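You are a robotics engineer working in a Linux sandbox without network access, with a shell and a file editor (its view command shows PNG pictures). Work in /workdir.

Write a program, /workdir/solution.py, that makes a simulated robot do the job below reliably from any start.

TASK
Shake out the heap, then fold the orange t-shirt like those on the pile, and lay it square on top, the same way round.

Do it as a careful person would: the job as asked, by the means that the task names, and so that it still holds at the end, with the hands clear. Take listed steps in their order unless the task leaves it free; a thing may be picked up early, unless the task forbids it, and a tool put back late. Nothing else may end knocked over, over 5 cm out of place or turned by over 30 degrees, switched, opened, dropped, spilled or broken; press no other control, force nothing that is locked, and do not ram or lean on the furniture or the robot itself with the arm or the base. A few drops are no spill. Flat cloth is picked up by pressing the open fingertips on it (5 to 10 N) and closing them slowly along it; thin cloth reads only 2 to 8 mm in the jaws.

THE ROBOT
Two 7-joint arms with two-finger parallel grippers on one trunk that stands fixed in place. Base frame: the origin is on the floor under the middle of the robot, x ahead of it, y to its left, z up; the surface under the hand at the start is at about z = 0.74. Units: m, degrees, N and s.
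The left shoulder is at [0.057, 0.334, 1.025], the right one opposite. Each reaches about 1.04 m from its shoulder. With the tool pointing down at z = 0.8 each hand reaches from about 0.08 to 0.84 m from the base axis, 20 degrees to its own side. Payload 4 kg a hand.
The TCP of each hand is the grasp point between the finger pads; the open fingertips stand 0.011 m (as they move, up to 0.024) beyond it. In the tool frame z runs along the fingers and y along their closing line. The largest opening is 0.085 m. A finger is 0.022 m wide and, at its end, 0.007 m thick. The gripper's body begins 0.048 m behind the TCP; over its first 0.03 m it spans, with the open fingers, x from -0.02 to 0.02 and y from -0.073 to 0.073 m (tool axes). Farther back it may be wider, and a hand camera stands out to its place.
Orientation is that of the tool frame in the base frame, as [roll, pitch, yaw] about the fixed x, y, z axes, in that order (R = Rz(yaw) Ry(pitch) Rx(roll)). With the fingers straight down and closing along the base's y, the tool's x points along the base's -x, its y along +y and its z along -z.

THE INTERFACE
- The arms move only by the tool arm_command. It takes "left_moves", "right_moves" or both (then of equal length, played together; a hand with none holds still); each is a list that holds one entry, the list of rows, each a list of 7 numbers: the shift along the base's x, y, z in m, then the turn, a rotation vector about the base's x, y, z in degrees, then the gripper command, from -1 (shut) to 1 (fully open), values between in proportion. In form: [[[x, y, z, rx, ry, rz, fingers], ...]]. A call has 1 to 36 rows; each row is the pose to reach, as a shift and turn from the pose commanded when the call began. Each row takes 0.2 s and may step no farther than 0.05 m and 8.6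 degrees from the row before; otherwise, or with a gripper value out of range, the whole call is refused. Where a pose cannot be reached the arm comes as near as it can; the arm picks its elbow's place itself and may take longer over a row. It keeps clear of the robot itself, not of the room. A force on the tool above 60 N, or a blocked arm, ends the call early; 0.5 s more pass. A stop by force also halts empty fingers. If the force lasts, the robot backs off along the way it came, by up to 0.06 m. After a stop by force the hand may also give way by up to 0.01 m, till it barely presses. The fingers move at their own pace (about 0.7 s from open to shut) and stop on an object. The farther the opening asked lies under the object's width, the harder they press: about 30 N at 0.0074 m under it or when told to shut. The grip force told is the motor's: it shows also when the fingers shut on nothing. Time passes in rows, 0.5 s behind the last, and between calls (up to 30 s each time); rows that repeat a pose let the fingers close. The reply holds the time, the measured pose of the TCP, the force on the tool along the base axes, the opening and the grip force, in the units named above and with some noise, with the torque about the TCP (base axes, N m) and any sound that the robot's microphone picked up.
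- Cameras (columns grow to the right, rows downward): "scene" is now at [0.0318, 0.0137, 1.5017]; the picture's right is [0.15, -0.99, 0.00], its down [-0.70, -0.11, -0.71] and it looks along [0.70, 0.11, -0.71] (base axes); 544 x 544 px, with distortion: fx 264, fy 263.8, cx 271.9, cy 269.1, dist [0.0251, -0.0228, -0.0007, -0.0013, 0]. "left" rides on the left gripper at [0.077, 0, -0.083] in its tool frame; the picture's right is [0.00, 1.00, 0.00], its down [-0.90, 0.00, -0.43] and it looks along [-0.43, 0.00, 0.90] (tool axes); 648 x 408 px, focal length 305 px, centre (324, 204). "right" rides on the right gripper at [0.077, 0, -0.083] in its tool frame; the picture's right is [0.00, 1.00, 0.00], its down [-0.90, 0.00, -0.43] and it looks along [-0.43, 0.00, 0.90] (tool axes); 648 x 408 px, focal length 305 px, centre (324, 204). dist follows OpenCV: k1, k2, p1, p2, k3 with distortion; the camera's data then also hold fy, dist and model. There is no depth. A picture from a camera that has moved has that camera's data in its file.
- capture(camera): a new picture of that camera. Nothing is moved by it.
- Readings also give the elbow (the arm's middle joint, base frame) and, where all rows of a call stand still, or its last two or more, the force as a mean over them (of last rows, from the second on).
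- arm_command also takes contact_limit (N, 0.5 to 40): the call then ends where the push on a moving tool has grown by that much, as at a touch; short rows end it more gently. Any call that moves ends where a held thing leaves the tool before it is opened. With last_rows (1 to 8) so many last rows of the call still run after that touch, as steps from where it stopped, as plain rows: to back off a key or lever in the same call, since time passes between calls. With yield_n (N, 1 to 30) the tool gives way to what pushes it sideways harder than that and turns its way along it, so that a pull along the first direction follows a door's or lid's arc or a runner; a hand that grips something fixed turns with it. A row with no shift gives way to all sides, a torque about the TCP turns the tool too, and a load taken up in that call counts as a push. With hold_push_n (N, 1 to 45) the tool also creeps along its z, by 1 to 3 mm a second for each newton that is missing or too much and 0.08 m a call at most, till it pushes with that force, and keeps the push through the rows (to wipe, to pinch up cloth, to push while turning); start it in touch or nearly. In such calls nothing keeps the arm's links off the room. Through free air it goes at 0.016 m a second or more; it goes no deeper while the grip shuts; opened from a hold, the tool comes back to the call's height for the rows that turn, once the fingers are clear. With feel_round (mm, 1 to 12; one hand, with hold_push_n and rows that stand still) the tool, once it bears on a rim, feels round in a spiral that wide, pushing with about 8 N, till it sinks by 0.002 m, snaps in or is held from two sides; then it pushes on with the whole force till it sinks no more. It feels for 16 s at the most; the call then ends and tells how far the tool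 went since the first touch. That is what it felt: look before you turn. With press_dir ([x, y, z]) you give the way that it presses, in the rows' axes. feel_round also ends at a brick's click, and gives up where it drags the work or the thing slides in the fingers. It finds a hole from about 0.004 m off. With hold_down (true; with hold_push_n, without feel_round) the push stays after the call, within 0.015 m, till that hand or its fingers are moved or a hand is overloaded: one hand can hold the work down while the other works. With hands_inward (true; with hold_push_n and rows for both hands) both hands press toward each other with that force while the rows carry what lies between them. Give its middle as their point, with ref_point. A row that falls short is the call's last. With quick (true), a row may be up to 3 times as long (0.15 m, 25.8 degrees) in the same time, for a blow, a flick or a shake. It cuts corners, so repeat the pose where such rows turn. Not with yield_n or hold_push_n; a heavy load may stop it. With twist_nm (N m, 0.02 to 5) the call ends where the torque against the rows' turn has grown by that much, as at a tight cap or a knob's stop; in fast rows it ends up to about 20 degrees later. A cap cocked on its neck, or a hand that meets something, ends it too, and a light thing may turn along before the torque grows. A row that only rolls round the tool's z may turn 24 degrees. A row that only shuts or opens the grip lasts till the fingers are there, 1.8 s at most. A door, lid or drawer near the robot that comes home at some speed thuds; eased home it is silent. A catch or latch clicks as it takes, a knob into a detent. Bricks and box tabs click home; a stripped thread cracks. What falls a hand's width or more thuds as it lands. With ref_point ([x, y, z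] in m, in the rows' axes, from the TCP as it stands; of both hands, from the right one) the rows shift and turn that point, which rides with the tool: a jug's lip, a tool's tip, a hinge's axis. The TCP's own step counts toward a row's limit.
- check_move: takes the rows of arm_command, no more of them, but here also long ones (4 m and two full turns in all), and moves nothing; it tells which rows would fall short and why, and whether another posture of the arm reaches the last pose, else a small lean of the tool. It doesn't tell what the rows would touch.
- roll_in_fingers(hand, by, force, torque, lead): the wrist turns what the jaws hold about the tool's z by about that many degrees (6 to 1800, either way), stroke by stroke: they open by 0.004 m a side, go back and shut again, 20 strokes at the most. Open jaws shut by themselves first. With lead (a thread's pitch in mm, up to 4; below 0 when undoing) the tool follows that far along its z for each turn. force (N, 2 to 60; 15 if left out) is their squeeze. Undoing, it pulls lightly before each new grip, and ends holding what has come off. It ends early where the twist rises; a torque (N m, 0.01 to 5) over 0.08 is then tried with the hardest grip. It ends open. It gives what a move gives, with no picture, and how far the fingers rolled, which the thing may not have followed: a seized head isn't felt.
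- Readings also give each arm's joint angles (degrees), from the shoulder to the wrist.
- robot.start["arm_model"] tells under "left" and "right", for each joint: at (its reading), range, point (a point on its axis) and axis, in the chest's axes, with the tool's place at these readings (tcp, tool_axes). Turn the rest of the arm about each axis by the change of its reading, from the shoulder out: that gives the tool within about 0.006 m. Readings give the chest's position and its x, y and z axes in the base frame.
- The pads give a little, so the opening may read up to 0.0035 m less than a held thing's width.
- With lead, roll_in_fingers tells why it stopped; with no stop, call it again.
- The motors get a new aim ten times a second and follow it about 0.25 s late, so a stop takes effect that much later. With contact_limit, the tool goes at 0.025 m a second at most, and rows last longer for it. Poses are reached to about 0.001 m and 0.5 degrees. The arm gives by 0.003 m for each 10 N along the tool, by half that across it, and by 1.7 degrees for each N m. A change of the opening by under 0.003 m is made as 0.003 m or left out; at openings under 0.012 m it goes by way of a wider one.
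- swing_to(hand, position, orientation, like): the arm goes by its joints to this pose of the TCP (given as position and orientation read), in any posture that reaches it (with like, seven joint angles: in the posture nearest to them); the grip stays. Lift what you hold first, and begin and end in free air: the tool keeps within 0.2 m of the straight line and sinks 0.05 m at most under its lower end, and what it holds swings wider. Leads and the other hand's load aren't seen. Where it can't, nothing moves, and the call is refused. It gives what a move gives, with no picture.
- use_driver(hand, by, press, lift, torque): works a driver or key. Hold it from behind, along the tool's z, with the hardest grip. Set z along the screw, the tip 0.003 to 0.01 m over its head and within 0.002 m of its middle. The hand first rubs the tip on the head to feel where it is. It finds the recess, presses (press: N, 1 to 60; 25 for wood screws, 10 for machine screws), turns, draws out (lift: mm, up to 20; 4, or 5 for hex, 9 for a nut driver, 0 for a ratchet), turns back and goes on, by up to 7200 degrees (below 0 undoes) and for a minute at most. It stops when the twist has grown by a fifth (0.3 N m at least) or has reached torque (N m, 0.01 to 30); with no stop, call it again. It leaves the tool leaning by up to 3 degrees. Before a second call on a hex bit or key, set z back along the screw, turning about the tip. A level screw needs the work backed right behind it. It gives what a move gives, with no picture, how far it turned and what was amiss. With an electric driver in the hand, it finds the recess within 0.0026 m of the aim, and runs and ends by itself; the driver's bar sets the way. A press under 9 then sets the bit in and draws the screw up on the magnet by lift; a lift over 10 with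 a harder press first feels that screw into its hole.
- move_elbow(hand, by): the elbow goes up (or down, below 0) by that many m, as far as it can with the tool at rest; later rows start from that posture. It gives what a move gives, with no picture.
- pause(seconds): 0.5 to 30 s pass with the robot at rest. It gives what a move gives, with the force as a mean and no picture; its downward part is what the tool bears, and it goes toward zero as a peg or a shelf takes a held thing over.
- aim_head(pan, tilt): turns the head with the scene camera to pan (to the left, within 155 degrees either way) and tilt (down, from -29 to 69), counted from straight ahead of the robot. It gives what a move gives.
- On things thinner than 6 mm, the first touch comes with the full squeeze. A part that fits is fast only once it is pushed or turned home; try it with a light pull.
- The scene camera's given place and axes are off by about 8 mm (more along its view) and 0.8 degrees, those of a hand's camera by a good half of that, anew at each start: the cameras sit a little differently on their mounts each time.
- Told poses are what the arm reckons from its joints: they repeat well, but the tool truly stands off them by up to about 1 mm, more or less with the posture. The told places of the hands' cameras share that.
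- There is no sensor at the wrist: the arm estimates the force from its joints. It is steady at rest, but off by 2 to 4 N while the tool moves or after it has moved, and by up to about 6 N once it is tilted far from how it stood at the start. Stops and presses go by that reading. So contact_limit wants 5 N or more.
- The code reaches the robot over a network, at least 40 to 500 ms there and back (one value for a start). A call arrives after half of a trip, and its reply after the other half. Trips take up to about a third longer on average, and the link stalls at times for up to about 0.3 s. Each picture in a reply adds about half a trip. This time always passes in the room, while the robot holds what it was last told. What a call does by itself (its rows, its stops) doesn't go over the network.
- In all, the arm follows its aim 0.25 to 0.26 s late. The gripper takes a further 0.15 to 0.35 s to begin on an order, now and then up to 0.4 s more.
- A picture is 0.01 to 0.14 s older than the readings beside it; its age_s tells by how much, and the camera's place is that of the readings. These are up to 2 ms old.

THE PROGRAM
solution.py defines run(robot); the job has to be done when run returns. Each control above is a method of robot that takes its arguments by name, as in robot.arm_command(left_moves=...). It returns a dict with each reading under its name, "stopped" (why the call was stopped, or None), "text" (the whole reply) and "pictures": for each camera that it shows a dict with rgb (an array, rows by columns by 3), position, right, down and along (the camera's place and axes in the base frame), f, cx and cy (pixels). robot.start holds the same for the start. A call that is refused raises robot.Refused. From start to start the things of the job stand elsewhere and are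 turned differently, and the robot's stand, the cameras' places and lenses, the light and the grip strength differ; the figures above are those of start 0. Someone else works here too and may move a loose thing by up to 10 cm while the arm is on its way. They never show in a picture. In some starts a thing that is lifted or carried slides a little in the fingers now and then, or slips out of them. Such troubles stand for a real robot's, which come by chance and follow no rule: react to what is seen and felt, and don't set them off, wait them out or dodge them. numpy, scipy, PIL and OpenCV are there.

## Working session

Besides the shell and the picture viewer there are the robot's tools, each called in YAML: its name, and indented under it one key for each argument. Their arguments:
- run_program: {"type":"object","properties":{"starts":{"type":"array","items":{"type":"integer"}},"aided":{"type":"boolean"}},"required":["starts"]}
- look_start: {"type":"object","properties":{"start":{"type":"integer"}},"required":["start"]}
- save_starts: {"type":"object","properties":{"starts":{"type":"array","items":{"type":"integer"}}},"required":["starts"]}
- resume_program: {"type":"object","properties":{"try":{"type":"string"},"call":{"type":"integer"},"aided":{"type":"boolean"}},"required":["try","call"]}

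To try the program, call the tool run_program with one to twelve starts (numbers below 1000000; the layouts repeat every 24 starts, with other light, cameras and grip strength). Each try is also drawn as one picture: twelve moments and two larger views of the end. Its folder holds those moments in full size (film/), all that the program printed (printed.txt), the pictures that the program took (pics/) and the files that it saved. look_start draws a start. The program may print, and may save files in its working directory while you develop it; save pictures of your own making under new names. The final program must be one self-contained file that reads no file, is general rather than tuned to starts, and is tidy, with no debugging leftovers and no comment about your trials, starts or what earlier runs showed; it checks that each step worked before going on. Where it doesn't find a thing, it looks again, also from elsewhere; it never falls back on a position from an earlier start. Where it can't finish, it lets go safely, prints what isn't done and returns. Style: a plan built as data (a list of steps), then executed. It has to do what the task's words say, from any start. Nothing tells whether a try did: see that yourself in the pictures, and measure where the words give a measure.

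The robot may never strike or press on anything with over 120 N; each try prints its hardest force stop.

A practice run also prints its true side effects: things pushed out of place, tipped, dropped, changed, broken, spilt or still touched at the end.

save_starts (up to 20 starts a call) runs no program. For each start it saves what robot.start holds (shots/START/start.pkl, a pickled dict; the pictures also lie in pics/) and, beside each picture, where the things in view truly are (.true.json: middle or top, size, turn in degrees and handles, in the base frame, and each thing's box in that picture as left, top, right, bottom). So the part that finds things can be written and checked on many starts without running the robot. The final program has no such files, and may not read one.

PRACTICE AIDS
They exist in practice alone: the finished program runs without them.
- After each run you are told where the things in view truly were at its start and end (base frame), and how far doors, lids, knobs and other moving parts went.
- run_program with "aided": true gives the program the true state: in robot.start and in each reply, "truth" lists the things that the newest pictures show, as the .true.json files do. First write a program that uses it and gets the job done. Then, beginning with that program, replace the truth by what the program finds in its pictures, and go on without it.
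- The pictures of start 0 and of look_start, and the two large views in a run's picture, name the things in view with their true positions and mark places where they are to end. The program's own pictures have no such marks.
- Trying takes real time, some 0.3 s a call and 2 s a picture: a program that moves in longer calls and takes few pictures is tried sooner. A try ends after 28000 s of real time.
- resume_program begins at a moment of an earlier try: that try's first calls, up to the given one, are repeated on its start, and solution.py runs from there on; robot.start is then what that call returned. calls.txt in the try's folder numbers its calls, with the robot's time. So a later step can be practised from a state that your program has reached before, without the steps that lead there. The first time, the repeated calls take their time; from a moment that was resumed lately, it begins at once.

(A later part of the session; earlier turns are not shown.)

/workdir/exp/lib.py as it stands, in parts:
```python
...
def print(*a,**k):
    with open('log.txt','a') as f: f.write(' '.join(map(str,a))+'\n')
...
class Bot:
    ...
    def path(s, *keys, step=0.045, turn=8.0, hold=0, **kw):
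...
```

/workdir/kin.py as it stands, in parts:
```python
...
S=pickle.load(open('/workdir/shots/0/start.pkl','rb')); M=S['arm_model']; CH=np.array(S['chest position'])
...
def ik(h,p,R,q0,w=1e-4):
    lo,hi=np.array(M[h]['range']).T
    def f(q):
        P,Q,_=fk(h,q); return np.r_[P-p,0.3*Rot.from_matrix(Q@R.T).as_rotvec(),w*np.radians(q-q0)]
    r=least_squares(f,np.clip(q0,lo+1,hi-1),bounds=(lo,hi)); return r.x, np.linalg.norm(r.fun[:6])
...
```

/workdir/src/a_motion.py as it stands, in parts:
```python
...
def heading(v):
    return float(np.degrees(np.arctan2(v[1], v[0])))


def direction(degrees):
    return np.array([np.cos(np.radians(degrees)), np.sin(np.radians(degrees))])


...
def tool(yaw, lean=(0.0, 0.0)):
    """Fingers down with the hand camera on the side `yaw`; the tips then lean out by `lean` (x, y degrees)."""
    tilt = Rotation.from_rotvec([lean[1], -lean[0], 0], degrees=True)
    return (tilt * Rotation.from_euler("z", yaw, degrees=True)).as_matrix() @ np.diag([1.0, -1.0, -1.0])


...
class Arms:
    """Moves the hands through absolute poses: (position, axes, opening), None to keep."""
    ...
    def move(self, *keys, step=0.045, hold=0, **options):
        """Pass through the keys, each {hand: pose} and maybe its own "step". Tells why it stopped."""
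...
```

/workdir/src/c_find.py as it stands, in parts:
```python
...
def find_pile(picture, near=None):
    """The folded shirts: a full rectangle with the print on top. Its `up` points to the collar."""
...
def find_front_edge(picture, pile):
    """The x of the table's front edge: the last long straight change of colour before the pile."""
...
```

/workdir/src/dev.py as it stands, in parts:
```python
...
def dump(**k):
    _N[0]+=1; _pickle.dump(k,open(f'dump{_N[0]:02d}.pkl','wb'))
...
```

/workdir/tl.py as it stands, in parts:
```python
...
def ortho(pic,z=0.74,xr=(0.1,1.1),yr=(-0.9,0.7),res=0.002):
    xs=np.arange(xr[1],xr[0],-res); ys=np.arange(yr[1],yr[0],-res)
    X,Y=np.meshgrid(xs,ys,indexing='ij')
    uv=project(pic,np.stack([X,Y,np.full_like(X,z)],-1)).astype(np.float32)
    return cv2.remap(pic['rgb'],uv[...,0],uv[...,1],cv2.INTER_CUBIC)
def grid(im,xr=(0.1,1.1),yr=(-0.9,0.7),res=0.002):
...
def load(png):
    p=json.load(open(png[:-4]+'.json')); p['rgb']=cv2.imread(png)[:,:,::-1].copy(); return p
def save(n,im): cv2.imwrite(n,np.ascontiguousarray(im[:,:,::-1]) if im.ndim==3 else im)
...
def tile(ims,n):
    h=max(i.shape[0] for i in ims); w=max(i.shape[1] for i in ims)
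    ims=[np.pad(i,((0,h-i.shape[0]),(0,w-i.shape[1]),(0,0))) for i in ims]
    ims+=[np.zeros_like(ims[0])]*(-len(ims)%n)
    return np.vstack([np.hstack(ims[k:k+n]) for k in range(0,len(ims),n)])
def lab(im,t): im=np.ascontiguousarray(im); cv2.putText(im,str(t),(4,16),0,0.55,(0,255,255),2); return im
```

```bash
cd /workdir; cat src/b_vision.py src/c_find.py
```

```text
# ----------------------------------------------------------------- cameras

def project(picture, points):
    offset = np.asarray(points, float) - picture["position"]
    depth = np.maximum(offset @ picture["along"], 1e-3)
    x, y = offset @ picture["right"] / depth, offset @ picture["down"] / depth
    if picture.get("dist") is not None:
        k1, k2, p1, p2, k3 = picture["dist"]
        r2 = np.minimum(x * x + y * y, 2.5)
        radial = 1 + r2 * (k1 + r2 * (k2 + r2 * k3))
        x, y = (x * radial + 2 * p1 * x * y + p2 * (r2 + 2 * x * x),
                y * radial + p1 * (r2 + 2 * y * y) + 2 * p2 * x * y)
    return np.stack([picture["cx"] + picture["f"] * x,
                     picture["cy"] + picture.get("fy", picture["f"]) * y], axis=-1)


def camera_axes(picture):
    return np.array([picture["right"], picture["down"], picture["along"]], float).T


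def remounted(picture, mount):
    """The picture with its camera shifted and turned by `mount`, given in the camera's axes."""
    axes = camera_axes(picture)
    right, down, along = (axes @ Rotation.from_rotvec(mount[3:]).as_matrix()).T
    return dict(picture, position=picture["position"] + axes @ mount[:3], right=right, down=down, along=along)


def unobstructed(picture):
    """The part of a picture that the robot's own fingers and arms leave free."""
    rows, columns = picture["rgb"].shape[:2]
    free = np.full((rows, columns), 255, np.uint8)
    if picture["camera"] in HANDS:
        finger = np.array([[0, 360], [75, 330], [165, 232], [242, 232], [242, 320], [200, 408], [0, 408]])
        for outline in (finger, finger * [-1, 1] + [columns, 0]):
            cv2.fillPoly(free, [outline], 0)
    for joint in picture.get("arm_points", ()):
        depth = (joint - picture["position"]) @ picture["along"]
        if depth > 0.08:
            cv2.circle(free, np.int32(project(picture, joint)).tolist(), int(0.05 * picture["f"] / depth), 0, -1)
    return free


class Sheet:
    """A picture redrawn on a plane, with the first axis along the rows and the second along the columns."""

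    def __init__(self, picture, origin, first, second, size, cell=0.002):
        self.origin, self.cell = np.asarray(origin, float), cell
        self.basis = np.array([first, second], float)
        grid = np.mgrid[:int(size[0] / cell), :int(size[1] / cell)].transpose(1, 2, 0)
        self.places = self.origin + cell * grid @ self.basis
        pixels = project(picture, self.places).astype(np.float32)
        self.rgb = cv2.remap(picture["rgb"], pixels, None, cv2.INTER_CUBIC)
        self.seen = cv2.remap(unobstructed(picture), pixels, None, cv2.INTER_NEAREST) > 0

    def place(self, pixels):
        """Base-frame places of (column, row) pixels."""
        return self.origin + self.cell * np.asarray(pixels, float)[..., ::-1] @ self.basis


def top_view(picture, height=0.004, cell=0.002):
    return Sheet(picture, [1.05, 0.7, TABLE + height], [-1, 0, 0], [0, -1, 0], (0.95, 1.5), cell)


def features(picture):
    """Features of the table top, as sight lines in the camera's axes, and their descriptors."""
    sheet = top_view(picture, 0.03, 0.0015)
    grey = cv2.cvtColor(sheet.rgb, cv2.COLOR_RGB2GRAY)
    grey = cv2.convertScaleAbs(grey, alpha=128 / max(grey[sheet.seen].mean(), 1))
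    points, codes = cv2.SIFT_create(1200, contrastThreshold=0.012).detectAndCompute(
        cv2.GaussianBlur(grey, (0, 0), 0.8), cv2.erode(sheet.seen.astype(np.uint8), np.ones((15, 15))))
    places = sheet.place(np.array([p.pt for p in points]).reshape(-1, 2) - 0.25)
    rays = (places - picture["position"]) @ camera_axes(picture)
    return rays / np.linalg.norm(rays, axis=1, keepdims=True), codes, places


def fit_mounts(pictures):
    """How the cameras truly sit on their mounts: the sight lines to matched features have to meet."""
    names = sorted({p["camera"] for p in pictures})
    found = [features(p) for p in pictures]
    pairs = []
    for i, (rays_i, codes_i, places_i) in enumerate(found):
        for j, (rays_j, codes_j, places_j) in enumerate(found[:i]):
            apart = np.linalg.norm(np.subtract(pictures[i]["position"], pictures[j]["position"]))
            if apart > 0.06 and min(len(rays_i), len(rays_j)) >= 2:
                near = (cdist(places_i, places_j) < 0.06).astype(np.uint8)
                matches = cv2.BFMatcher().knnMatch(codes_i, codes_j, k=2, mask=near)
                kept = [m[0] for m in matches if len(m) == 2 and m[0].distance < min(0.65 * m[1].distance, 260)]
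                pairs.append((i, j, rays_i[[m.queryIdx for m in kept]], rays_j[[m.trainIdx for m in kept]]))

    def misses(values):
        cameras = [remounted(p, values.reshape(-1, 6)[names.index(p["camera"])]) for p in pictures]
        out = [np.zeros(0)]
        for i, j, rays_i, rays_j in pairs:
            a, b = rays_i @ camera_axes(cameras[i]).T, rays_j @ camera_axes(cameras[j]).T
            base = unit(cameras[j]["position"] - cameras[i]["position"])
            na, nb = np.cross(base, a), np.cross(base, b)
            out.append(np.sum(na * b, axis=1) / np.sqrt(np.sum(na * na + nb * nb, axis=1)) * pictures[i]["f"])
        return np.concatenate(out)

    spread = np.concatenate([np.repeat([0.005, 0.008], 3) * (1 if n in HANDS else 1.7) for n in names])
    values = np.zeros(len(spread))
    for limit in (16.0, 3.0, 1.2):
        good = np.abs(misses(values)) < limit
        values = least_squares(lambda v: np.concatenate([misses(v)[good], 0.4 * v / spread]), values,
                               x_scale=spread, loss="soft_l1", f_scale=0.5).x
    return dict(zip(names, values.reshape(-1, 6))), int(good.sum())


# ------------------------------------------------------------------ finding

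def orangeness(sheet):
    red, green, blue = cv2.split(cv2.GaussianBlur(sheet.rgb.astype(np.float32), (0, 0), 0.7))
    return (2 * red - green - blue) / (red + green + blue + 10)


class Patch:
    """One connected piece of orange cloth on a sheet."""

    def __init__(self, sheet, contour):
        self.sheet = sheet
        self.mask = cv2.drawContours(np.zeros(sheet.seen.shape, np.uint8), [contour], 0, 1, -1) > 0
        self.outline = sheet.place(contour[:, 0])[:, :2]
        self.points = sheet.places[self.mask][:, :2]
        self.centre = self.points.mean(axis=0)
        self.area = len(self.points) * sheet.cell ** 2

    def print_points(self):
        """Where the dark print shows on the cloth."""
        tone, green = orangeness(self.sheet), self.sheet.rgb[..., 1]
        bare = ~self.mask | ~self.sheet.seen | ((tone < 0.2) & (green > np.median(green[self.mask])))
        inner = cv2.distanceTransform(np.uint8(~bare), cv2.DIST_L2, 3) * self.sheet.cell > 0.012
        return self.sheet.places[inner & (tone < 0.7 * np.median(tone[self.mask]))][:, :2]

    def shows_print(self):
        return len(self.print_points()) * self.sheet.cell ** 2 > 0.0002

    def tip(self, near, outward, within):
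        """The outline's outermost point near a place, and the way that the cloth points there."""
        close = self.outline[np.linalg.norm(self.outline - near, axis=1) < within]
        if not len(close):
            raise Setback("the cloth's tip is not where it was seen")
        reach = close @ outward
        tip = close[reach > reach.max() - 0.002].mean(axis=0)
        behind = self.points[np.linalg.norm(self.points - tip, axis=1) < 0.035]
        return tip, unit(tip - behind.mean(axis=0)) if len(behind) else outward


def patches(sheet, without=None, least=0.004, sever=0.004):
    """The orange pieces on a sheet, largest first; bridges thinner than `sever` are cut."""
    mask = (orangeness(sheet) > 0.3) & sheet.seen
    if without is not None:
        mask &= without.outside(sheet.places[..., :2]) > 0.012
    disc = cv2.getStructuringElement(cv2.MORPH_ELLIPSE, (int(sever / sheet.cell) | 1,) * 2)
    contours, _ = cv2.findContours(cv2.morphologyEx(np.uint8(mask), cv2.MORPH_OPEN, disc),
                                   cv2.RETR_EXTERNAL, cv2.CHAIN_APPROX_NONE)
    contours = [c for c in contours if cv2.contourArea(c) * sheet.cell ** 2 > least]
    return [Patch(sheet, c) for c in sorted(contours, key=cv2.contourArea, reverse=True)]


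class Box:
    """A rectangle on the table; `up` runs along its length."""

    def __init__(self, centre, up, width, length):
        self.centre, self.up, self.left = np.asarray(centre, float), up, across(up)
        self.width, self.length = width, length

    def at(self, up, left):
        return self.centre + up * self.up + left * self.left

    def corners(self):
        return np.array([self.at(a * self.length / 2, b * self.width / 2) for a in (1, -1) for b in (1, -1)])

    def outside(self, points):
        """How far the points lie outside (below 0: inside)."""
        offset = points - self.centre
        return np.maximum(np.abs(offset @ self.up) - self.length / 2, np.abs(offset @ self.left) - self.width / 2)


def fit_box(patch, up):
    """The rectangle that the outline follows, with its length about along `up`."""
    angle = nearest_turn(cv2.minAreaRect(np.float32(patch.outline))[2], heading(up), 90.0)
    sides = [np.ptp(np.percentile(patch.points @ direction(angle + a), [1, 99])) for a in (90, 0)]

    def box(v):
        return Box(v[:2], direction(np.degrees(v[2])), v[3], v[4])

    return box(least_squares(lambda v: box(v).outside(patch.outline), [*patch.centre, np.radians(angle), *sides],
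                             loss="cauchy", f_scale=0.005).x)


def find_pile(picture, near=None):
    """The folded shirts: a full rectangle with the print on top. Its `up` points to the collar."""
    sheet = top_view(picture, PILE_HEIGHT - 0.008)
    for sever in (0.01, 0.08, 0.13):
        found = []
        for patch in patches(sheet, least=0.03, sever=sever):
            if patch.area < 0.07 and patch.shows_print() and (near is None or np.linalg.norm(patch.centre - near) < 0.15):
                marks = patch.print_points()
                middle = np.median(marks, axis=0)
                marks = marks[np.linalg.norm(marks - middle, axis=1) < 0.1]
                box = fit_box(patch, unit(patch.centre - marks.mean(axis=0)))
                found.append((np.mean(np.abs(box.outside(patch.outline))), box))
        if found and min(f[0] for f in found) < 0.007:
            return min(found, key=lambda f: f[0])[1]
    return None


def find_front_edge(picture, pile):
    """The x of the table's front edge: the last long straight change of colour before the pile."""
    first = 0.19
    sheet = Sheet(picture, [first, pile.centre[1] - 0.6, TABLE], [1, 0, 0], [0, 1, 0],
                  (pile.corners()[:, 0].min() - first, 0.7))
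    light = np.log(cv2.blur(sheet.rgb.astype(np.float32), (9, 1)) + 10)
    change = np.percentile(np.abs(light[4:] - light[:-4]).sum(axis=2), 60, axis=1)
    last = np.flatnonzero(change > 0.5 * change.max())[-1]
    return first + sheet.cell * (2 + max(last - 6, 0) + np.argmax(change[max(last - 6, 0):last + 1]))
```

```bash
cd /workdir; cat src/e_job.py src/f_steps.py src/dev.py src/t2.py src/t3.py
```

```text
# ----------------------------------------------------------------- handling

class Job:
    """What is known about the table, and the moves that all steps share."""

    def __init__(self, robot):
        self.robot, self.arms = robot, Arms(robot)
        self.mounts = {}
        self.pile = self.front = self.pile_edge = self.middle = self.span = None

    def picture(self, camera):
        picture = dict(self.robot.capture(camera=camera)["pictures"][camera], camera=camera)
        if camera == "scene":
            picture["arm_points"] = []
            for hand in HANDS:
                tcp, back = self.arms.position(hand), -self.arms.axes(hand)[:, 2]
                joints = [tcp + 0.06 * back, tcp + WRIST_BACK * back, self.arms.state[hand + "_elbow"], SHOULDER[hand]]
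                picture["arm_points"] += [p for a, b in zip(joints, joints[1:]) for p in np.linspace(a, b, 12)]
        return remounted(picture, self.mounts.get(camera, np.zeros(6)))

    def shirt(self, picture, height=0.004):
        """The shirt in a picture: the largest orange piece beside the pile."""
        found = [p for p in patches(top_view(picture, height), without=self.pile, least=0.002)
                 if abs(p.centre[1] - self.middle) < 0.5 and p.centre[0] > self.front - 0.05]
        if not found:
            raise Setback("the shirt is not in view")
        return found[0]

    def look(self, hand, xy, distance, **others):
        """A picture from above with one hand's camera, while the other hand goes where it is told."""
        self.go({hand: view_pose(hand, above(xy, 0), distance), **others}, hold=1)
        return self.picture(hand)

    def parked(self, hand):
        return pose(hand, np.array([0.36, self.middle + 0.52 * SIDE[hand], 1.03]), 0, WIDE)

    def holding(self):
        return [hand for hand in HANDS if self.arms.holds(hand)]

    def go(self, *keys, **options):
        """Move, and see that the move ran through and that each hand still has what it had."""
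        had = self.holding()
        stopped = self.arms.move(*keys, **options)
        if any(self.arms.opening[hand] == SHUT and not self.arms.holds(hand) for hand in had):
            raise Setback("the cloth slipped out of the fingers")
        if stopped and "contact_limit" not in options:
            raise Setback(stopped)
        return stopped

    def shifted(self, hands, shift, opening=None):
        return {hand: (self.arms.aim[hand][0] + shift, None, opening) for hand in hands}

    def pinch(self, poses):
        """Press the open fingertips on the cloth and close them. Tells whether all hands got hold."""
        def lifted(height, opening=None):
            return {h: (p + [0, 0, height], axes, gap if opening is None else opening)
                    for h, (p, axes, gap) in poses.items()}

        self.go(lifted(0.07), lifted(0.015), dict(lifted(0.0), step=0.008))
        note(self.arms, "down")
        self.go(lifted(0.002, SHUT))
        note(self.arms, "closed")
        return all(self.arms.holds(hand) for hand in poses)

    def take_tip(self, hand, guess, outward):
        """Look closely at a tip of the cloth and pinch it from both flanks."""
        for depth in (0.014, 0.022, 0.03):
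            tip, way = self.shirt(self.look(hand, guess, 0.26), 0.006).tip(guess, outward, 0.06)
            log("tip", hand, guess, outward, tip, way)
            if self.pinch({hand: pinch_pose(hand, tip - depth * way, across(way), 0.04, 25 * SIDE[hand])}):
                return
            self.let_go([hand])
            guess = tip
        raise Setback("the fingers did not get hold of the cloth")

    def let_go(self, hands):
        """Open the hands where they are and lift them clear."""
        self.go(self.shifted(hands, [0, 0, 0.003], 0.05))
        self.go({h: (self.arms.aim[h][0] + [0, 0.03 * SIDE[h], 0.08],) for h in hands})

    def shake(self, hands):
        strokes = [self.shifted(hands, [0, 0, z]) for z in (-0.09, -0.09, 0, 0) * 2]
        self.go(*strokes, step=0.1, quick=True)

    def abreast(self, x, span, height):
        """Both hands side by side, holding a line of cloth across the free part of the table."""
        y = min(self.middle, self.pile_edge - 0.045 - span / 2)
        return {h: pose(h, above([x, y + SIDE[h] * span / 2], height), 60 * SIDE[h], lean=np.array([0, -20 * SIDE[h]]))
                for h in HANDS}

    def apart(self):
        return np.linalg.norm(self.arms.position("left") - self.arms.position("right"))

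    def stretch(self, most):
        """Draw the hands apart until the cloth between them is taut."""
        line = unit(self.arms.position("left") - self.arms.position("right"))

        def pull():
            return (self.arms.force("right") - self.arms.force("left")) @ line / 2

        slack = pull()
        while self.apart() < most - 0.01 and pull() - slack < 2.5:
            more = (most - self.apart()) / 2
            self.go({h: (self.arms.aim[h][0] + SIDE[h] * more * line,) for h in HANDS}, step=0.01, contact_limit=5)
            note(self.arms, "stretch")
        self.span = self.apart() - 0.006

    def spread(self, height):
        """Lift the shirt with both hands, shake it and pull it taut."""
        span = self.apart() - 0.03
        low = {h: (above(self.arms.aim[h][0][:2], max(0.12, self.arms.aim[h][0][2] - TABLE)),) for h in HANDS}
        self.go(low, self.abreast(self.front + 0.4, span, height + 0.06))
        self.shake(HANDS)
        self.stretch(0.62)

    def lay(self, drop, end, way, height):
        """Lower the hanging shirt while drawing it along the table, toward the robot (way -1) or away."""
        self.go(self.abreast(end - way * (drop + 0.03), self.span, drop + 0.05), hold=2)
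        self.go(self.abreast(end - way * 0.05, self.span, 0.06), self.abreast(end, self.span, height), step=0.035)


# -------------------------------------------------------------------- steps

def note_pile(job, pile):
    job.pile = pile
    job.pile_edge = pile.corners()[:, 1].min()


def survey(job):
    """Find the pile and the table's edge, and learn how the cameras sit."""
    for hand in HANDS:
        job.arms.unwind(hand)
    for pan, tilt in ((0, 52), (25, 52), (-25, 52), (0, 38), (0, 65)):
        job.robot.aim_head(pan=pan, tilt=tilt)
        pile = find_pile(job.picture("scene"))
        if pile is not None:
            break
    else:
        raise Setback("the pile is not in view")
    note_pile(job, pile)
    job.middle = job.pile_edge - 0.3
    job.robot.aim_head(pan=heading([0.6, job.middle + 0.05]), tilt=52)
    job.mounts = {}
    pictures = [job.picture("scene")]
    for hand in HANDS:
        side = SIDE[hand]
        target = above(pile.centre + [0.03, -0.2 + 0.06 * side], 0.02)
        for yaw, lean, distance in ((70 * side, 25, 0.42), (0, 0, 0.36), (0, 42, 0.5), (-70 * side, 35, 0.42)):
            job.go({hand: view_pose(hand, target, distance, yaw, lean)}, hold=1)
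            pictures.append(job.picture(hand))
        job.go({hand: job.parked(hand)})
    job.mounts, matches = fit_mounts(pictures)
    picture = job.picture("scene")
    pile = find_pile(picture)
    if matches < 100 or pile is None:
        raise Setback("the cameras' pictures do not agree")
    note_pile(job, pile)
    job.front = find_front_edge(picture, pile)
    job.middle = job.pile_edge - 0.3
    log("pile", pile.centre, heading(pile.up), pile.width, pile.length, "front", job.front, matches, job.mounts)


def pick_up(job):
    """Get the shirt into one hand, by a tip."""
    if len(job.holding()) == 2:
        job.let_go([OTHER[job.newest]])
    if not job.holding():
        job.let_go(HANDS)
        job.go({hand: job.parked(hand) for hand in HANDS})
        heap = job.shirt(job.picture("scene"), 0.02)
        hand = "left" if heap.centre[1] > job.middle - 0.05 else "right"
        offsets = heap.outline - heap.centre
        best = np.argmax(np.linalg.norm(offsets, axis=1) + 0.3 * SIDE[hand] * offsets[:, 1])
        job.take_tip(hand, heap.outline[best], unit(offsets[best]))


def shake_out(job):
    """Shake the shirt in one hand, trail it over the table and take its far tip in the other."""
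    hand = job.holding()[0]
    side, free = SIDE[hand], OTHER[hand]
    x = job.front + 0.26
    start, end = (job.middle - 0.1, job.pile_edge + 0.04) if hand == "left" else (job.middle + 0.14, job.middle - 0.32)
    rise = above(job.arms.aim[hand][0][:2], max(0.2, job.arms.aim[hand][0][2] - TABLE))
    job.go({hand: pose(hand, rise, 50 * side)},
           {hand: pose(hand, above([x, start], 0.62), 30 * side), free: job.parked(free)})
    job.shake([hand])
    job.arms.wait(0.8)
    snap(job, "hang")
    job.go({hand: pose(hand, above([x, start + 0.72 * (end - start)], 0.3), 50 * side)},
           {hand: pose(hand, above([x, end], 0.26), 50 * side)}, step=0.035)
    tail = job.shirt(job.picture("scene"), 0.01)
    truth(job, "trail")
    offsets = tail.outline - [x, end]
    far = np.argmax(np.linalg.norm(offsets, axis=1) * (side * offsets[:, 1] < 0))
    job.take_tip(free, tail.outline[far], unit(offsets[far]))
    job.newest = free


def laid_hold(job):
    """Tell from the shirt as it lies behind the hands which of its points they hold."""
    middle = (job.arms.position("left") + job.arms.position("right"))[:2] / 2
    origin = above(middle + [0, Hold.SHAPE[1] * Hold.CELL / 2], 0.006)
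    sheet = Sheet(job.picture("scene"), origin, [1, 0, 0], [0, -1, 0], (np.array(Hold.SHAPE) + 0.5) * Hold.CELL, Hold.CELL)
    seen = sheet.seen & (job.pile.outside(sheet.places[..., :2]) > 0.025)
    seen[:3] = False
    wrong, hold = recognise(orangeness(sheet) > 0.3, seen, job.span)
    dump(cloth=orangeness(sheet) > 0.3, seen=seen, span=job.span, rgb=sheet.rgb, middle=middle)
    log("hold", job.span, wrong, hold and hold.grips)
    if wrong > 0.25:
        raise Setback("the shirt is still tangled")

    def on_table(tips):
        return [(corner, middle + [place[1], -place[0]], np.array([way[1], -way[0]])) for corner, place, way in tips]

    return hold, on_table(hold.free_tips(HEM_CORNERS)), on_table(hold.free_tips(SLEEVE_TIPS))


def next_grips(hold, hems, sleeves):
    """Which tips to take with which hands, to come nearer to holding the hem's two corners."""
    if len(hems) == 2:
        return dict(zip(HANDS, sorted(hems, key=lambda tip: -tip[1][1])))
    options = []
    for tip in hems + sleeves:
        for hand in HANDS:
            then = Hold(**dict(hold.grips, **{hand: tip[0]}))
            held, free = len(then.held(HEM_CORNERS)), len(then.free_tips(HEM_CORNERS))
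            if then.span > 0.25:
                options.append((3 * (held == 2) + (held + free == 2) + 0.2 * free + 0.5 * then.span, {hand: tip}))
    if not options:
        raise Setback("no corner of the shirt lies free")
    return max(options, key=lambda option: option[0])[1]


def take_hem(job):
    """Go from tip to tip, until the hands have the two corners of the hem."""
    for _ in range(4):
        job.spread(0.42)
        snap(job, "spread")
        job.lay(0.4, job.front + 0.06, -1, 0.045)
        hold, hems, sleeves = laid_hold(job)
        truth(job, "laid")
        if len(hold.held(HEM_CORNERS)) == 2:
            return
        grips = next_grips(hold, hems, sleeves)
        log("next", grips)
        job.let_go(list(grips))
        for hand, (_, place, way) in grips.items():
            job.take_tip(hand, place, way)
            job.newest = hand
        if len(Hold(**dict(hold.grips, **{h: tip[0] for h, tip in grips.items()})).held(HEM_CORNERS)) == 2:
            return
    raise Setback("the hem was not found")


def lay_flat(job):
    """Lay the shirt down from its hem, with the print up."""
    job.spread(SHIRT_LENGTH + 0.03)
    if abs(job.span - HEM_WIDTH + 0.025) > 0.04:
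        raise Setback("the hands do not have the hem")
    corner = job.arms.position("left") - [0, 0, 0.02]
    hanging = patches(Sheet(job.picture("scene"), corner, [0, 0, -1], [0, -1, 0], (SHIRT_LENGTH, job.span)), least=0.04)
    truth(job, "hem hold")
    if not hanging:
        raise Setback("the shirt does not hang open")
    way = 1 if hanging[0].shows_print() else -1
    log("print", len(hanging[0].print_points()) * 4, hanging[0].area, way)
    job.lay(SHIRT_LENGTH, job.front + (0.05 if way < 0 else 0.51), way, 0.031)
    job.go(job.shifted(HANDS, [0, 0, 0], 0.03))
    job.go({h: (job.arms.aim[h][0] + [0.015 * way, 0.015 * SIDE[h], 0.04],) for h in HANDS}, step=0.02)
    job.go(job.shifted(HANDS, [0, 0, 0.1]))
    job.look("right", [job.front + 0.28, job.middle], 0.6, left=job.parked("left"))
    truth(job, "flat")


import time as _time, pickle as _pickle, traceback as _tb
_T0=_time.time(); _N=[0]
def log(*a):
    with np.printoptions(precision=4,suppress=True,linewidth=250):
        with open('log.txt','a') as f: f.write(' '.join(f'{x:.4f}' if isinstance(x,float) else str(x) for x in a)+'\n')
def note(arms,tag):
    r=arms.state
    log(f"[{_time.time()-_T0:5.0f}s clk {r['clock']:.1f}] {tag}", *[f"{h[0]}:{np.round(arms.position(h),3).tolist()} F{r[h+'_force']} g{r[h+'_finger_gap']:.4f}" for h in HANDS], (r['stopped'] or '')[:60])
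def dump(**k):
    _N[0]+=1; _pickle.dump(k,open(f'dump{_N[0]:02d}.pkl','wb'))
class Spy:
    def __init__(s,r): s._r=r; s.start=r.start; s.Refused=r.Refused; s.truth=r.start.get('truth'); s.n=0; s.pics=0
    def __getattr__(s,n):
        def f(**k):
            s.n+=1; out=getattr(s._r,n)(**k)
            if n=='capture': s.truth=out.get('truth'); s.pics+=1
            else:
                with open('text.txt','a') as g: g.write(f"#{s.n} {n} "+' | '.join(l for l in out['text'].split('\n') if not any(w in l for w in('torque','force:','gap:','chest','head pan','truth')))[:1200]+'\n')
            return out
        return f
def truth(job,tag):
    note(job.arms,f'#{job.robot.n} pic{job.robot.pics} '+tag)
    for t in job.robot.truth or []:
        if t.get('name')=='orange t-shirt': log('    T',{k:v for k,v in t.items() if k not in('name','box','centre')})
def snap(job,tag):
    job.picture('scene'); truth(job,tag)
def save_job(job):
    _pickle.dump({k:v for k,v in job.__dict__.items() if k in('mounts','front','pile_edge','middle','span')}|{'pile':job.pile.__dict__},open('job.pkl','wb'))
def run(robot):
    job=Job(Spy(robot)); job.newest='left'
    steps=[survey,pick_up,shake_out,take_hem,lay_flat]; i=0; fails=0
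    while i<len(steps) and fails<3 and job.arms.state['clock']<230:
        try:
            note(job.arms,f'== #{job.robot.n} '+steps[i].__name__); steps[i](job); i+=1; save_job(job)
        except Setback as e:
            note(job.arms,'SETBACK '+str(e)); fails+=1; i=min(i,1)
        except Exception: log(_tb.format_exc()); return
    note(job.arms,'end')
def run(robot):
    job=Job(Spy(robot)); job.newest='left'
    try:
        survey(job); pick_up(job)
    except Setback as e: note(job.arms,'SETBACK '+str(e))
```

```bash
cd /workdir; cat tl.py; cat kin.py; cat src/d_pattern.py | head -30; ls runs; ls runs/009_start0 runs/009_start0/pics | head -50; cat /tmp/tx.py; ls exp
```

```text
import numpy as np, cv2, json, pickle
def project(pic, P):
    P=np.asarray(P,float); d=P-np.asarray(pic['position'])
    z=d@np.asarray(pic['along']); x=d@np.asarray(pic['right'])/z; y=d@np.asarray(pic['down'])/z
    k=pic.get('dist')
    if k is not None:
        r2=x*x+y*y; g=1+k[0]*r2+k[1]*r2*r2+k[4]*r2**3
        x,y=x*g+2*k[2]*x*y+k[3]*(r2+2*x*x), y*g+k[2]*(r2+2*y*y)+2*k[3]*x*y
        z=np.where(r2>2.5,-1,z)
    u=pic['cx']+pic['f']*x; v=pic['cy']+pic.get('fy',pic['f'])*y
    return np.stack([np.where(z>0,u,-1e3),np.where(z>0,v,-1e3)],-1)
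def ortho(pic,z=0.74,xr=(0.1,1.1),yr=(-0.9,0.7),res=0.002):
    xs=np.arange(xr[1],xr[0],-res); ys=np.arange(yr[1],yr[0],-res)
    X,Y=np.meshgrid(xs,ys,indexing='ij')
    uv=project(pic,np.stack([X,Y,np.full_like(X,z)],-1)).astype(np.float32)
    return cv2.remap(pic['rgb'],uv[...,0],uv[...,1],cv2.INTER_CUBIC)
def grid(im,xr=(0.1,1.1),yr=(-0.9,0.7),res=0.002):
    im=im.copy()
    for x in np.arange(np.ceil(xr[0]*10)/10,xr[1],0.1):
        r=int(round((xr[1]-x)/res)); cv2.putText(im,f'{x:.1f}',(0,r),0,0.4,(255,255,0),1)
        for y in np.arange(np.ceil(yr[0]*10)/10,yr[1],0.1):
            c=int(round((yr[1]-y)/res)); cv2.drawMarker(im,(c,r),(255,255,0),cv2.MARKER_CROSS,5)
    for y in np.arange(np.ceil(yr[0]*10)/10,yr[1],0.1):
        c=int(round((yr[1]-y)/res)); cv2.putText(im,f'{y:.1f}',(c-10,12),0,0.4,(255,255,0),1)
    return im
def load(png):
    p=json.load(open(png[:-4]+'.json')); p['rgb']=cv2.imread(png)[:,:,::-1].copy(); return p
def save(n,im): cv2.imwrite(n,np.ascontiguousarray(im[:,:,::-1]) if im.ndim==3 else im)
import glob
def pics(run,cam='scene'): return sorted(glob.glob(f'/workdir/runs/{run}/pics/*_{cam}.png'))
def tile(ims,n):
    h=max(i.shape[0] for i in ims); w=max(i.shape[1] for i in ims)
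    ims=[np.pad(i,((0,h-i.shape[0]),(0,w-i.shape[1]),(0,0))) for i in ims]
    ims+=[np.zeros_like(ims[0])]*(-len(ims)%n)
    return np.vstack([np.hstack(ims[k:k+n]) for k in range(0,len(ims),n)])
def lab(im,t): im=np.ascontiguousarray(im); cv2.putText(im,str(t),(4,16),0,0.55,(0,255,255),2); return im
import numpy as np, pickle
from scipy.spatial.transform import Rotation as Rot
from scipy.optimize import least_squares
S=pickle.load(open('/workdir/shots/0/start.pkl','rb')); M=S['arm_model']; CH=np.array(S['chest position'])
def fk(h,q):
    m=M[h]; R=np.eye(3); t=np.zeros(3); pts=[]
    for i in range(7):
        p=np.array(m['point'][i]); pts.append(R@p+t+CH)
        Ri=Rot.from_rotvec(np.radians(q[i]-m['at'][i])*np.array(m['axis'][i])).as_matrix()
        t=t+R@(p-Ri@p); R=R@Ri
    return R@np.array(m['tcp'])+t+CH, R@np.array(m['tool_axes']).T, np.array(pts)
def ik(h,p,R,q0,w=1e-4):
    lo,hi=np.array(M[h]['range']).T
    def f(q):
        P,Q,_=fk(h,q); return np.r_[P-p,0.3*Rot.from_matrix(Q@R.T).as_rotvec(),w*np.radians(q-q0)]
    r=least_squares(f,np.clip(q0,lo+1,hi-1),bounds=(lo,hi)); return r.x, np.linalg.norm(r.fun[:6])
def tool(yaw=0,lean=0,toward=0):
    a=np.radians(toward)
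    return Rot.from_rotvec(np.radians(lean)*np.array([np.sin(a),-np.cos(a),0])).as_matrix()@Rot.from_euler('z',yaw,degrees=True).as_matrix()@np.diag([1,-1,-1.])

# ------------------------------------------------------- the shirt's pattern

HALF_PATTERN = np.array([[0.18, 0.0], [0.18, 0.28], [0.235, 0.258], [0.285, 0.345], [0.18, 0.405], [0.065, 0.445]])
PATTERN = np.vstack([HALF_PATTERN, HALF_PATTERN[::-1] * [-1, 1]])
HEM_WIDTH, SHIRT_LENGTH = 0.36, 0.445
HEM_CORNERS = [(np.array([s * 0.18, 0.0]), unit([s, -1.0])) for s in (1, -1)]
SLEEVE_TIPS = [(np.array([s * 0.285, 0.345]), unit([s, 0.15])) for s in (1, -1)]


def along_outline(polygon, spacing):
    edges = zip(polygon, np.roll(polygon, -1, axis=0))
    return np.vstack([np.linspace(a, b, max(1, round(np.linalg.norm(b - a) / spacing)), endpoint=False)
                      for a, b in edges])


class Hold:
    """The shirt pulled taut between two of its points, with both flaps folded down over the line.

    Pulled on the bias, the weave shears: `skew` is the angle by which it does.
    """
    CELL, SHAPE, RISE = 0.008, (64, 104), 0.025
    EDGE = along_outline(PATTERN, 0.03)

    def __init__(self, left, right, skew=20.0):
        self.grips = {"left": left, "right": right}
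        slant = np.radians(skew) * np.sin(2 * np.radians(heading(right - left)))
        self.weave = np.array([[1.0, 0.0], [np.sin(slant), np.cos(slant)]])
        self.span = np.linalg.norm((right - left) @ self.weave)

002_start1
004_start0
005_start0
005_start1
005_start2
005_start3
006_start0
006_start1
006_start10
006_start11
006_start2
006_start3
006_start4
006_start5
006_start6
006_start7
006_start8
006_start9
007_start4
008_start1
008_start13
008_start19
008_start8
009_start0
009_start1
009_start10
009_start13
009_start17
009_start2
009_start21
009_start23
009_start3
009_start5
009_start7
009_start8
010_start10
010_start3
runs/009_start0:
calls.txt
dump01.pkl
dump02.pkl
dump03.pkl
film
film.png
job.pkl
log.txt
pics
printed.txt
solution.py

runs/009_start0/pics:
000_left.json
000_left.png
000_right.json
000_right.png
000_scene.json
000_scene.png
006_scene.json
006_scene.png
008_scene.json
008_scene.png
010_left.json
010_left.png
013_left.json
013_left.png
015_left.json
015_left.png
018_left.json
018_left.png
022_right.json
022_right.png
024_right.json
024_right.png
027_right.json
027_right.png
029_right.json
029_right.png
032_scene.json
032_scene.png
036_scene.json
036_scene.png
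038_left.json
038_left.png
046_scene.json
046_scene.png
048_scene.json
048_scene.png
import sys,re
for l in open(sys.argv[1]):
    n=int(l.split()[0][1:])
    if len(sys.argv)>2 and not int(sys.argv[2])<=n<=int(sys.argv[3]): continue
    parts=l.strip().split(' | ')
    print(' '.join(re.sub(r'\.\d(?=[,\]])','',p).replace('left_','l.').replace('right_','r.').replace('joint angles','q').replace('position','p').replace(', ',',') for p in parts if not re.match(r'(\w+_(elbow|orientation)|clock)',p))[:520])
e1.py
e2.py
e3.py
e4.py
lib.py
```

View /workdir/start0/pics/000_scene.png

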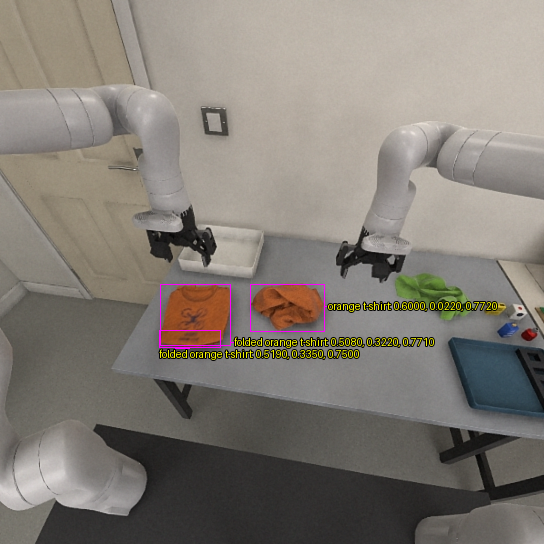

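```bash
cd /workdir; head -c 900 runs/010_start10/calls.txt; echo; python /tmp/tx.py runs/010_start10/text.txt 1 22 | cut -c1-230; python -c "
from kin import *
np.set_printoptions(precision=3,suppress=True)
print(np.array(M['left']['axis']),np.array(M['left']['point']),M['left']['at'])"
```

```text
1 7.3 s swing_to
2 14.3 s swing_to
3 15.5 s aim_head
4 15.7 s capture
5 17.1 s aim_head
6 17.2 s capture
7 20.7 s arm_command
8 20.8 s capture
9 23.7 s arm_command
10 23.9 s capture
11 26.5 s arm_command
12 26.6 s capture
13 30.3 s arm_command
14 30.5 s capture
15 34.0 s arm_command
16 37.7 s arm_command
17 37.8 s capture
18 40.8 s arm_command
19 41.0 s capture
20 43.6 s arm_command
21 43.8 s capture
22 46.8 s arm_command
23 47.0 s capture
24 50.8 s arm_command
25 52.6 s capture
26 54.8 s arm_command
27 55.8 s arm_command
28 57.4 s arm_command
29 57.5 s capture
30 60.5 s arm_command
31 60.6 s capture
32 63.1 s arm_command
33 64.5 s arm_command
34 65.8 s arm_command
35 66.8 s arm_command
36 69.1 s arm_command
37 69.2 s capture
38 71.4 s arm_command
39 72.8 s arm_command
40 74.2 s arm_command
41 75.2 s arm_command
42 77.4 s arm_command
43 77.5 s capture
44 79.7 s arm_command
45 81.0 s arm_
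#1 swing_to clock: 7.3 l.p: [0.3997,0.4499,1.0199] l.q: [-16,9,3,101,-0,69,20] r.p: [0.4922,-0.2304,1.0682] r.q: [-25,30,-64,78,27,87,142]
#2 swing_to clock: 14.3 l.p: [0.3998,0.4498,1.0199] l.q: [-16,9,3,101,-0,69,20] r.p: [0.3998,-0.4496,1.0196] r.q: [-18,9,1,101,-0,69,19]
#3 aim_head clock: 15.5 l.p: [0.3998,0.4498,1.0199] l.q: [-16,9,3,101,-0,69,20] r.p: [0.3998,-0.4496,1.0197] r.q: [-18,9,1,101,-0,69,19]
#5 aim_head clock: 17.1 l.p: [0.3998,0.4498,1.0199] l.q: [-16,9,3,101,-0,69,20] r.p: [0.3998,-0.4497,1.0197] r.q: [-18,9,1,101,-0,69,19]
#7 arm_command clock: 20.7 l.p: [0.5336,0.0276,1.0634] l.q: [59,46,41,44,-3,100,-97] r.p: [0.3998,-0.4498,1.0198] r.q: [-18,9,1,101,-0,69,19] left joints allow a turn about the tool's z of: [290,-90]
#9 arm_command clock: 23.7 l.p: [0.5807,0.141,1.0271] l.q: [29,35,20,61,-11,84,-12] r.p: [0.3999,-0.4496,1.0198] r.q: [-18,9,1,101,-0,69,19] left joints allow a turn about the tool's z of: [210,-180]
#11 arm_command clock: 26.5 l.p: [0.3326,0.1406,1.0855] l.q: [52,-12,-14,124,43,57,-87] r.p: [0.3997,-0.4496,1.0196] r.q: [-18,9,1,101,-0,69,19] left joints allow a turn about the tool's z of: [270,-190]
#13 arm_command clock: 30.3 l.p: [0.5163,0.3008,1.0387] l.q: [123,-79,52,97,60,90,15] r.p: [0.3998,-0.4496,1.0197] r.q: [-18,9,1,101,-0,69,19] left joints allow a turn about the tool's z of: [170,-270]
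#15 arm_command clock: 34.0 l.p: [0.3606,0.3833,1.0296] l.q: [107,-48,63,110,42,94,-49] r.p: [0.3998,-0.4497,1.0197] r.q: [-18,9,1,101,-0,69,19] left joints allow a turn about the tool's z of: [240,-260]
#16 arm_command clock: 37.7 l.p: [0.3605,0.3835,1.0296] l.q: [106,-48,63,110,42,94,-49] r.p: [0.4778,0.0949,1.0625] r.q: [70,45,37,44,-0,94,-113] right joints allow a turn about the tool's z of: [70,-310]
#18 arm_command clock: 40.8 l.p: [0.3606,0.3834,1.0296] l.q: [106,-48,63,110,42,94,-49] r.p: [0.5803,0.0195,1.0274] r.q: [37,48,12,35,-9,96,-30] right joints allow a turn about the tool's z of: [150,-220]
#20 arm_command clock: 43.6 l.p: [0.3605,0.3834,1.0295] l.q: [106,-48,63,110,42,94,-49] r.p: [0.3328,0.0198,1.0855] r.q: [105,9,31,105,41,61,-93] right joints allow a turn about the tool's z of: [80,-270]
#22 arm_command clock: 46.8 l.p: [0.3606,0.3834,1.0295] l.q: [106,-48,63,110,42,94,-49] r.p: [0.5173,-0.14,1.0381] r.q: [134,-60,72,101,53,64,7] right joints allow a turn about the tool's z of: [250,-180]
[[ 0.     0.    -1.   ]
 [-0.574  0.819  0.   ]
 [ 0.361  0.253  0.897]
 [ 0.42   0.815 -0.399]
 [ 0.849 -0.508 -0.143]
 [ 0.514  0.858  0.004]
 [ 0.002  0.003 -1.   ]] [[ 0.06   0.33  -0.128]
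 [ 0.057  0.334  0.   ]
 [ 0.129  0.393  0.189]
 [ 0.203  0.441  0.38 ]
 [ 0.377  0.33   0.353]
 [ 0.467  0.276  0.338]
 [ 0.467  0.276  0.17 ]] [-35.0, 26.18, -64.77, 87.11, 23.98, 81.77, 149.21]
```

```bash
cd /workdir; cat > mock.py <<'E'
import numpy as np, sys
sys.path.insert(0,'/workdir')
from kin import M, CH, S, fk as _fk, ik
from scipy.spatial.transform import Rotation as Rot
def rod(a,t):
    K=np.array([[0,-a[2],a[1]],[a[2],0,-a[0]],[-a[1],a[0],0]]); return np.eye(3)+np.sin(t)*K+(1-np.cos(t))*K@K
MM={h:{k:np.array(v,float) for k,v in M[h].items() if k in('point','axis','at','tcp','tool_axes','range')} for h in('left','right')}
def fkj(h,q):
    m=MM[h]; R=np.eye(3); t=np.zeros(3); P=[];A=[]
    for i in range(7):
        p=m['point'][i]; P.append(R@p+t+CH); A.append(R@m['axis'][i])
        Ri=rod(m['axis'][i]/np.linalg.norm(m['axis'][i]),np.radians(q[i]-m['at'][i])); t=t+R@(p-Ri@p); R=R@Ri
    x=R@m['tcp']+t+CH; P=np.array(P);A=np.array(A)
    return x,R@m['tool_axes'].T,P,np.vstack([np.cross(A,x-P).T,A.T])
def track(h,q,p,R):
    lo,hi=MM[h]['range'].T; q=q.copy()
    for it in range(30):
        x,Q,P,J=fkj(h,q); e=np.r_[p-x,Rot.from_matrix(R@Q.T).as_rotvec()]
        if np.linalg.norm(e)<3e-4: break
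        d=J.T@np.linalg.solve(J@J.T+2e-4*np.eye(6),e); d*=min(1,0.06/np.abs(d).max())
        q=np.clip(q+np.degrees(d),lo,hi)
    return q,np.linalg.norm(e[:3]),P,x,Q
class Mock:
    class Refused(Exception): pass
    def __init__(s):
        s.q={h:np.array(S[h+'_joint angles'],float) for h in('left','right')}; s.g={h:0.085 for h in s.q}; s.clock=0; s.reset(); s.start=s.reply()
    def reset(s): s.lo={h:np.full(7,999.) for h in s.q}; s.hi={h:np.full(7,-999.) for h in s.q}; s.err=0; s.near=9; s.rad=9
    def reply(s):
        r={'clock':s.clock,'stopped':None,'text':''}
        for h,q in s.q.items():
            x,Q,P,J=fkj(h,q); r[h+'_position']=x; r[h+'_orientation']=Rot.from_matrix(Q).as_euler('xyz',degrees=True); r[h+'_force']=[0,0,0]
            r[h+'_finger_gap']=max(s.g[h],0.003); r[h+'_joint angles']=q.copy(); r[h+'_elbow']=P[3]
        return r
    def body(s,h):
        x,Q,P,J=fkj(h,s.q[h]); z=Q[:,2]
        pts=[(p,0.047) for a,b in((P[1],P[3]),(P[3],P[5]),(P[5],x-0.1*z)) for p in np.linspace(a,b,8)]
        pts+=[(x-0.063*z+k*Q[:,1],0.022) for k in(-.05,0,.05)]+[(x+Q@[0.077,k,-0.095],0.02) for k in (-.03,0,.03)]+[(x,0.015)]
        return np.array([p for p,r in pts]),np.array([r for p,r in pts])
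    def arm_command(s,left_moves=None,right_moves=None,**k):
        mv={h:m[0] for h,m in(('left',left_moves),('right',right_moves)) if m}; o={h:fkj(h,s.q[h])[:2] for h in mv}
        for i in range(len(next(iter(mv.values())))):
            for h in mv:
                r=mv[h][i]; s.q[h],e,*_=track(h,s.q[h],o[h][0]+r[:3],Rot.from_rotvec(r[3:6],degrees=True).as_matrix()@o[h][1]); s.g[h]=(r[6]+1)/2*0.085
                s.err=max(s.err,e); s.lo[h]=np.minimum(s.lo[h],s.q[h]); s.hi[h]=np.maximum(s.hi[h],s.q[h])
            (a,ra),(b,rb)=s.body('left'),s.body('right')
            s.near=min(s.near,(np.linalg.norm(a[:,None]-b[None],axis=2)-ra[:,None]-rb[None]).min())
            s.rad=min(s.rad,np.linalg.norm(np.vstack([a,b])[:,:2],axis=1).min()); s.clock+=0.2
        s.clock+=0.7; return s.reply()
    def swing_to(s,hand,position,orientation,like):
        s.q[hand],e=ik(hand,np.array(position),Rot.from_euler('xyz',orientation,degrees=True).as_matrix(),np.array(like,float),w=3e-3); s.clock+=3; return s.reply()
    def pause(s,seconds): return s.reply()
    def report(s,tag):
        f=lambda h:' '.join(f'{s.lo[h][i]:.0f}:{s.hi[h][i]:.0f}' for i in range(7)) if s.lo[h][0]<900 else '-'
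        print(f'{tag:10s} err{s.err*1000:3.0f} near{s.near:.3f} rad{s.rad:.2f} L {f("left")} | R {f("right")}'); s.reset()
E
cat > /tmp/m1.py <<'E'
import sys; sys.path.insert(0,'/workdir')
from mock import *
exec(open('/workdir/src/a_motion.py').read())
r=Mock(); r.q['left']=np.array([-16,9,3,101,0,69,20.]); r.start=r.reply(); a=Arms(r)
t=np.array([0.0,0,0])
for yaw,lean,p in((70,25,[0.5336,0.0276,1.0634]),(0,0,[0.5807,0.141,1.0271]),(0,42,[0.3326,0.1406,1.0855]),(-70,35,[0.5163,0.3008,1.0387]),(0,0,[0.3606,0.3833,1.0296])):
    a.move({'left':(np.array(p),tool(yaw,lean*direction(yaw)))}); print(np.round(r.q['left']))
E
python /tmp/m1.py
```

```text
[  45.   44.   -0.   44.   23.  103. -112.]
[  9.  37. -22.  61.  13.  85. -28.]
[ 17. -16. -39. 124.  32.  49. -74.]
[110. -44.  94.  98.  15.  60.  57.]
[ 73.  -3.  83. 110.   3.  70.   9.]
```

```bash
cd /workdir; cat shots/0/pics/000_scene.true.json | head -c 1500; echo; cat > /tmp/lay.py <<'E'
import sys; sys.path.insert(0,'/workdir')
import pickle, json
from tl import *
for f in 'a_motion b_vision c_find'.split(): exec(open(f'/workdir/src/{f}.py').read())
ims=[];L=[]
for s in range(24):
    st=pickle.load(open(f'/workdir/shots/{s}/start.pkl','rb')); p=dict(st['pictures']['scene'],camera='scene')
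    pile=find_pile(p); f=find_front_edge(p,pile); L.append((s,f,*pile.centre,heading(pile.up)))
    print(s,np.round(L[-1][1:],2),end=' ; ')
    if s in(0,3,8,10,13,21):
        xr=(f-0.05,f+0.75); yr=(pile.centre[1]-0.95,pile.centre[1]+0.25)
        ims.append(lab(grid(ortho(p,0.74,xr,yr,0.0025),xr,yr,0.0025),s))
pickle.dump(L,open('/workdir/layouts.pkl','wb'))
save('/workdir/view/a.png',tile(ims,3))
E
python /tmp/lay.py
```

```text
{"time_s": 0.0, "things": [{"name": "orange t-shirt", "centre": [0.6, 0.022, 0.772], "corners": [[0.503, 0.059, 0.742], [0.541, -0.066, 0.773], [0.681, -0.061, 0.754], [0.612, 0.155, 0.746]], "top_z": 0.826, "own_corners": [[0.638, -0.027, 0.742], [0.6, 0.039, 0.741], [0.622, 0.132, 0.747], [0.67, 0.05, 0.753]], "lies_open": 0.19, "neck": [0.625, 0.141, 0.744], "box": [250, 284, 324, 331]}, {"name": "folded orange t-shirt", "centre": [0.508, 0.322, 0.771], "size": [0.215, 0.244, 0.021], "yaw": -79.0, "tilt": 0, "foot_top_z": [0.761, 0.781], "box": [160, 284, 230, 345]}, {"name": "folded orange t-shirt", "centre": [0.519, 0.335, 0.75], "size": [0.215, 0.244, 0.021], "yaw": -81.0, "tilt": 0, "foot_top_z": [0.738, 0.762], "box": [159, 330, 220, 347]}]}
0 [ 0.3   0.51  0.34 10.7 ] ; 1 [0.25 0.44 0.19 5.13] ; 2 [  0.24   0.46   0.22 -13.06] ; 3 [0.2  0.43 0.31 4.92] ; 4 [0.19 0.43 0.26 2.43] ; 5 [ 0.21  0.43  0.35 -0.46] ; 6 [ 0.31  0.53  0.32 -3.82] ; 7 [ 0.29  0.46  0.19 -3.81] ; 8 [ 0.3   0.52  0.37 12.72] ; 9 [ 0.24  0.43  0.35 -9.81] ; 10 [0.32 0.54 0.28 8.64] ; 11 [ 0.28  0.51  0.34 -7.71] ; 12 [ 0.25  0.46  0.31 -3.41] ; 13 [ 0.33  0.49  0.19 -6.94] ; 14 [0.28 0.47 0.22 0.32] ; 15 [ 0.21  0.44  0.26 11.47] ; 16 [0.26 0.5  0.15 2.87] ; 17 [ 0.33  0.52  0.23 -8.05] ; 18 [ 0.24  0.45  0.27 -4.73] ; 19 [0.3  0.54 0.21 3.77] ; 20 [0.29 0.49 0.27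 2.43] ; 21 [0.35 0.57 0.34 5.57] ; 22 [ 0.34  0.55  0.28 -4.27] ; 23 [ 0.2   0.39  0.22 -7.05] ; 
```

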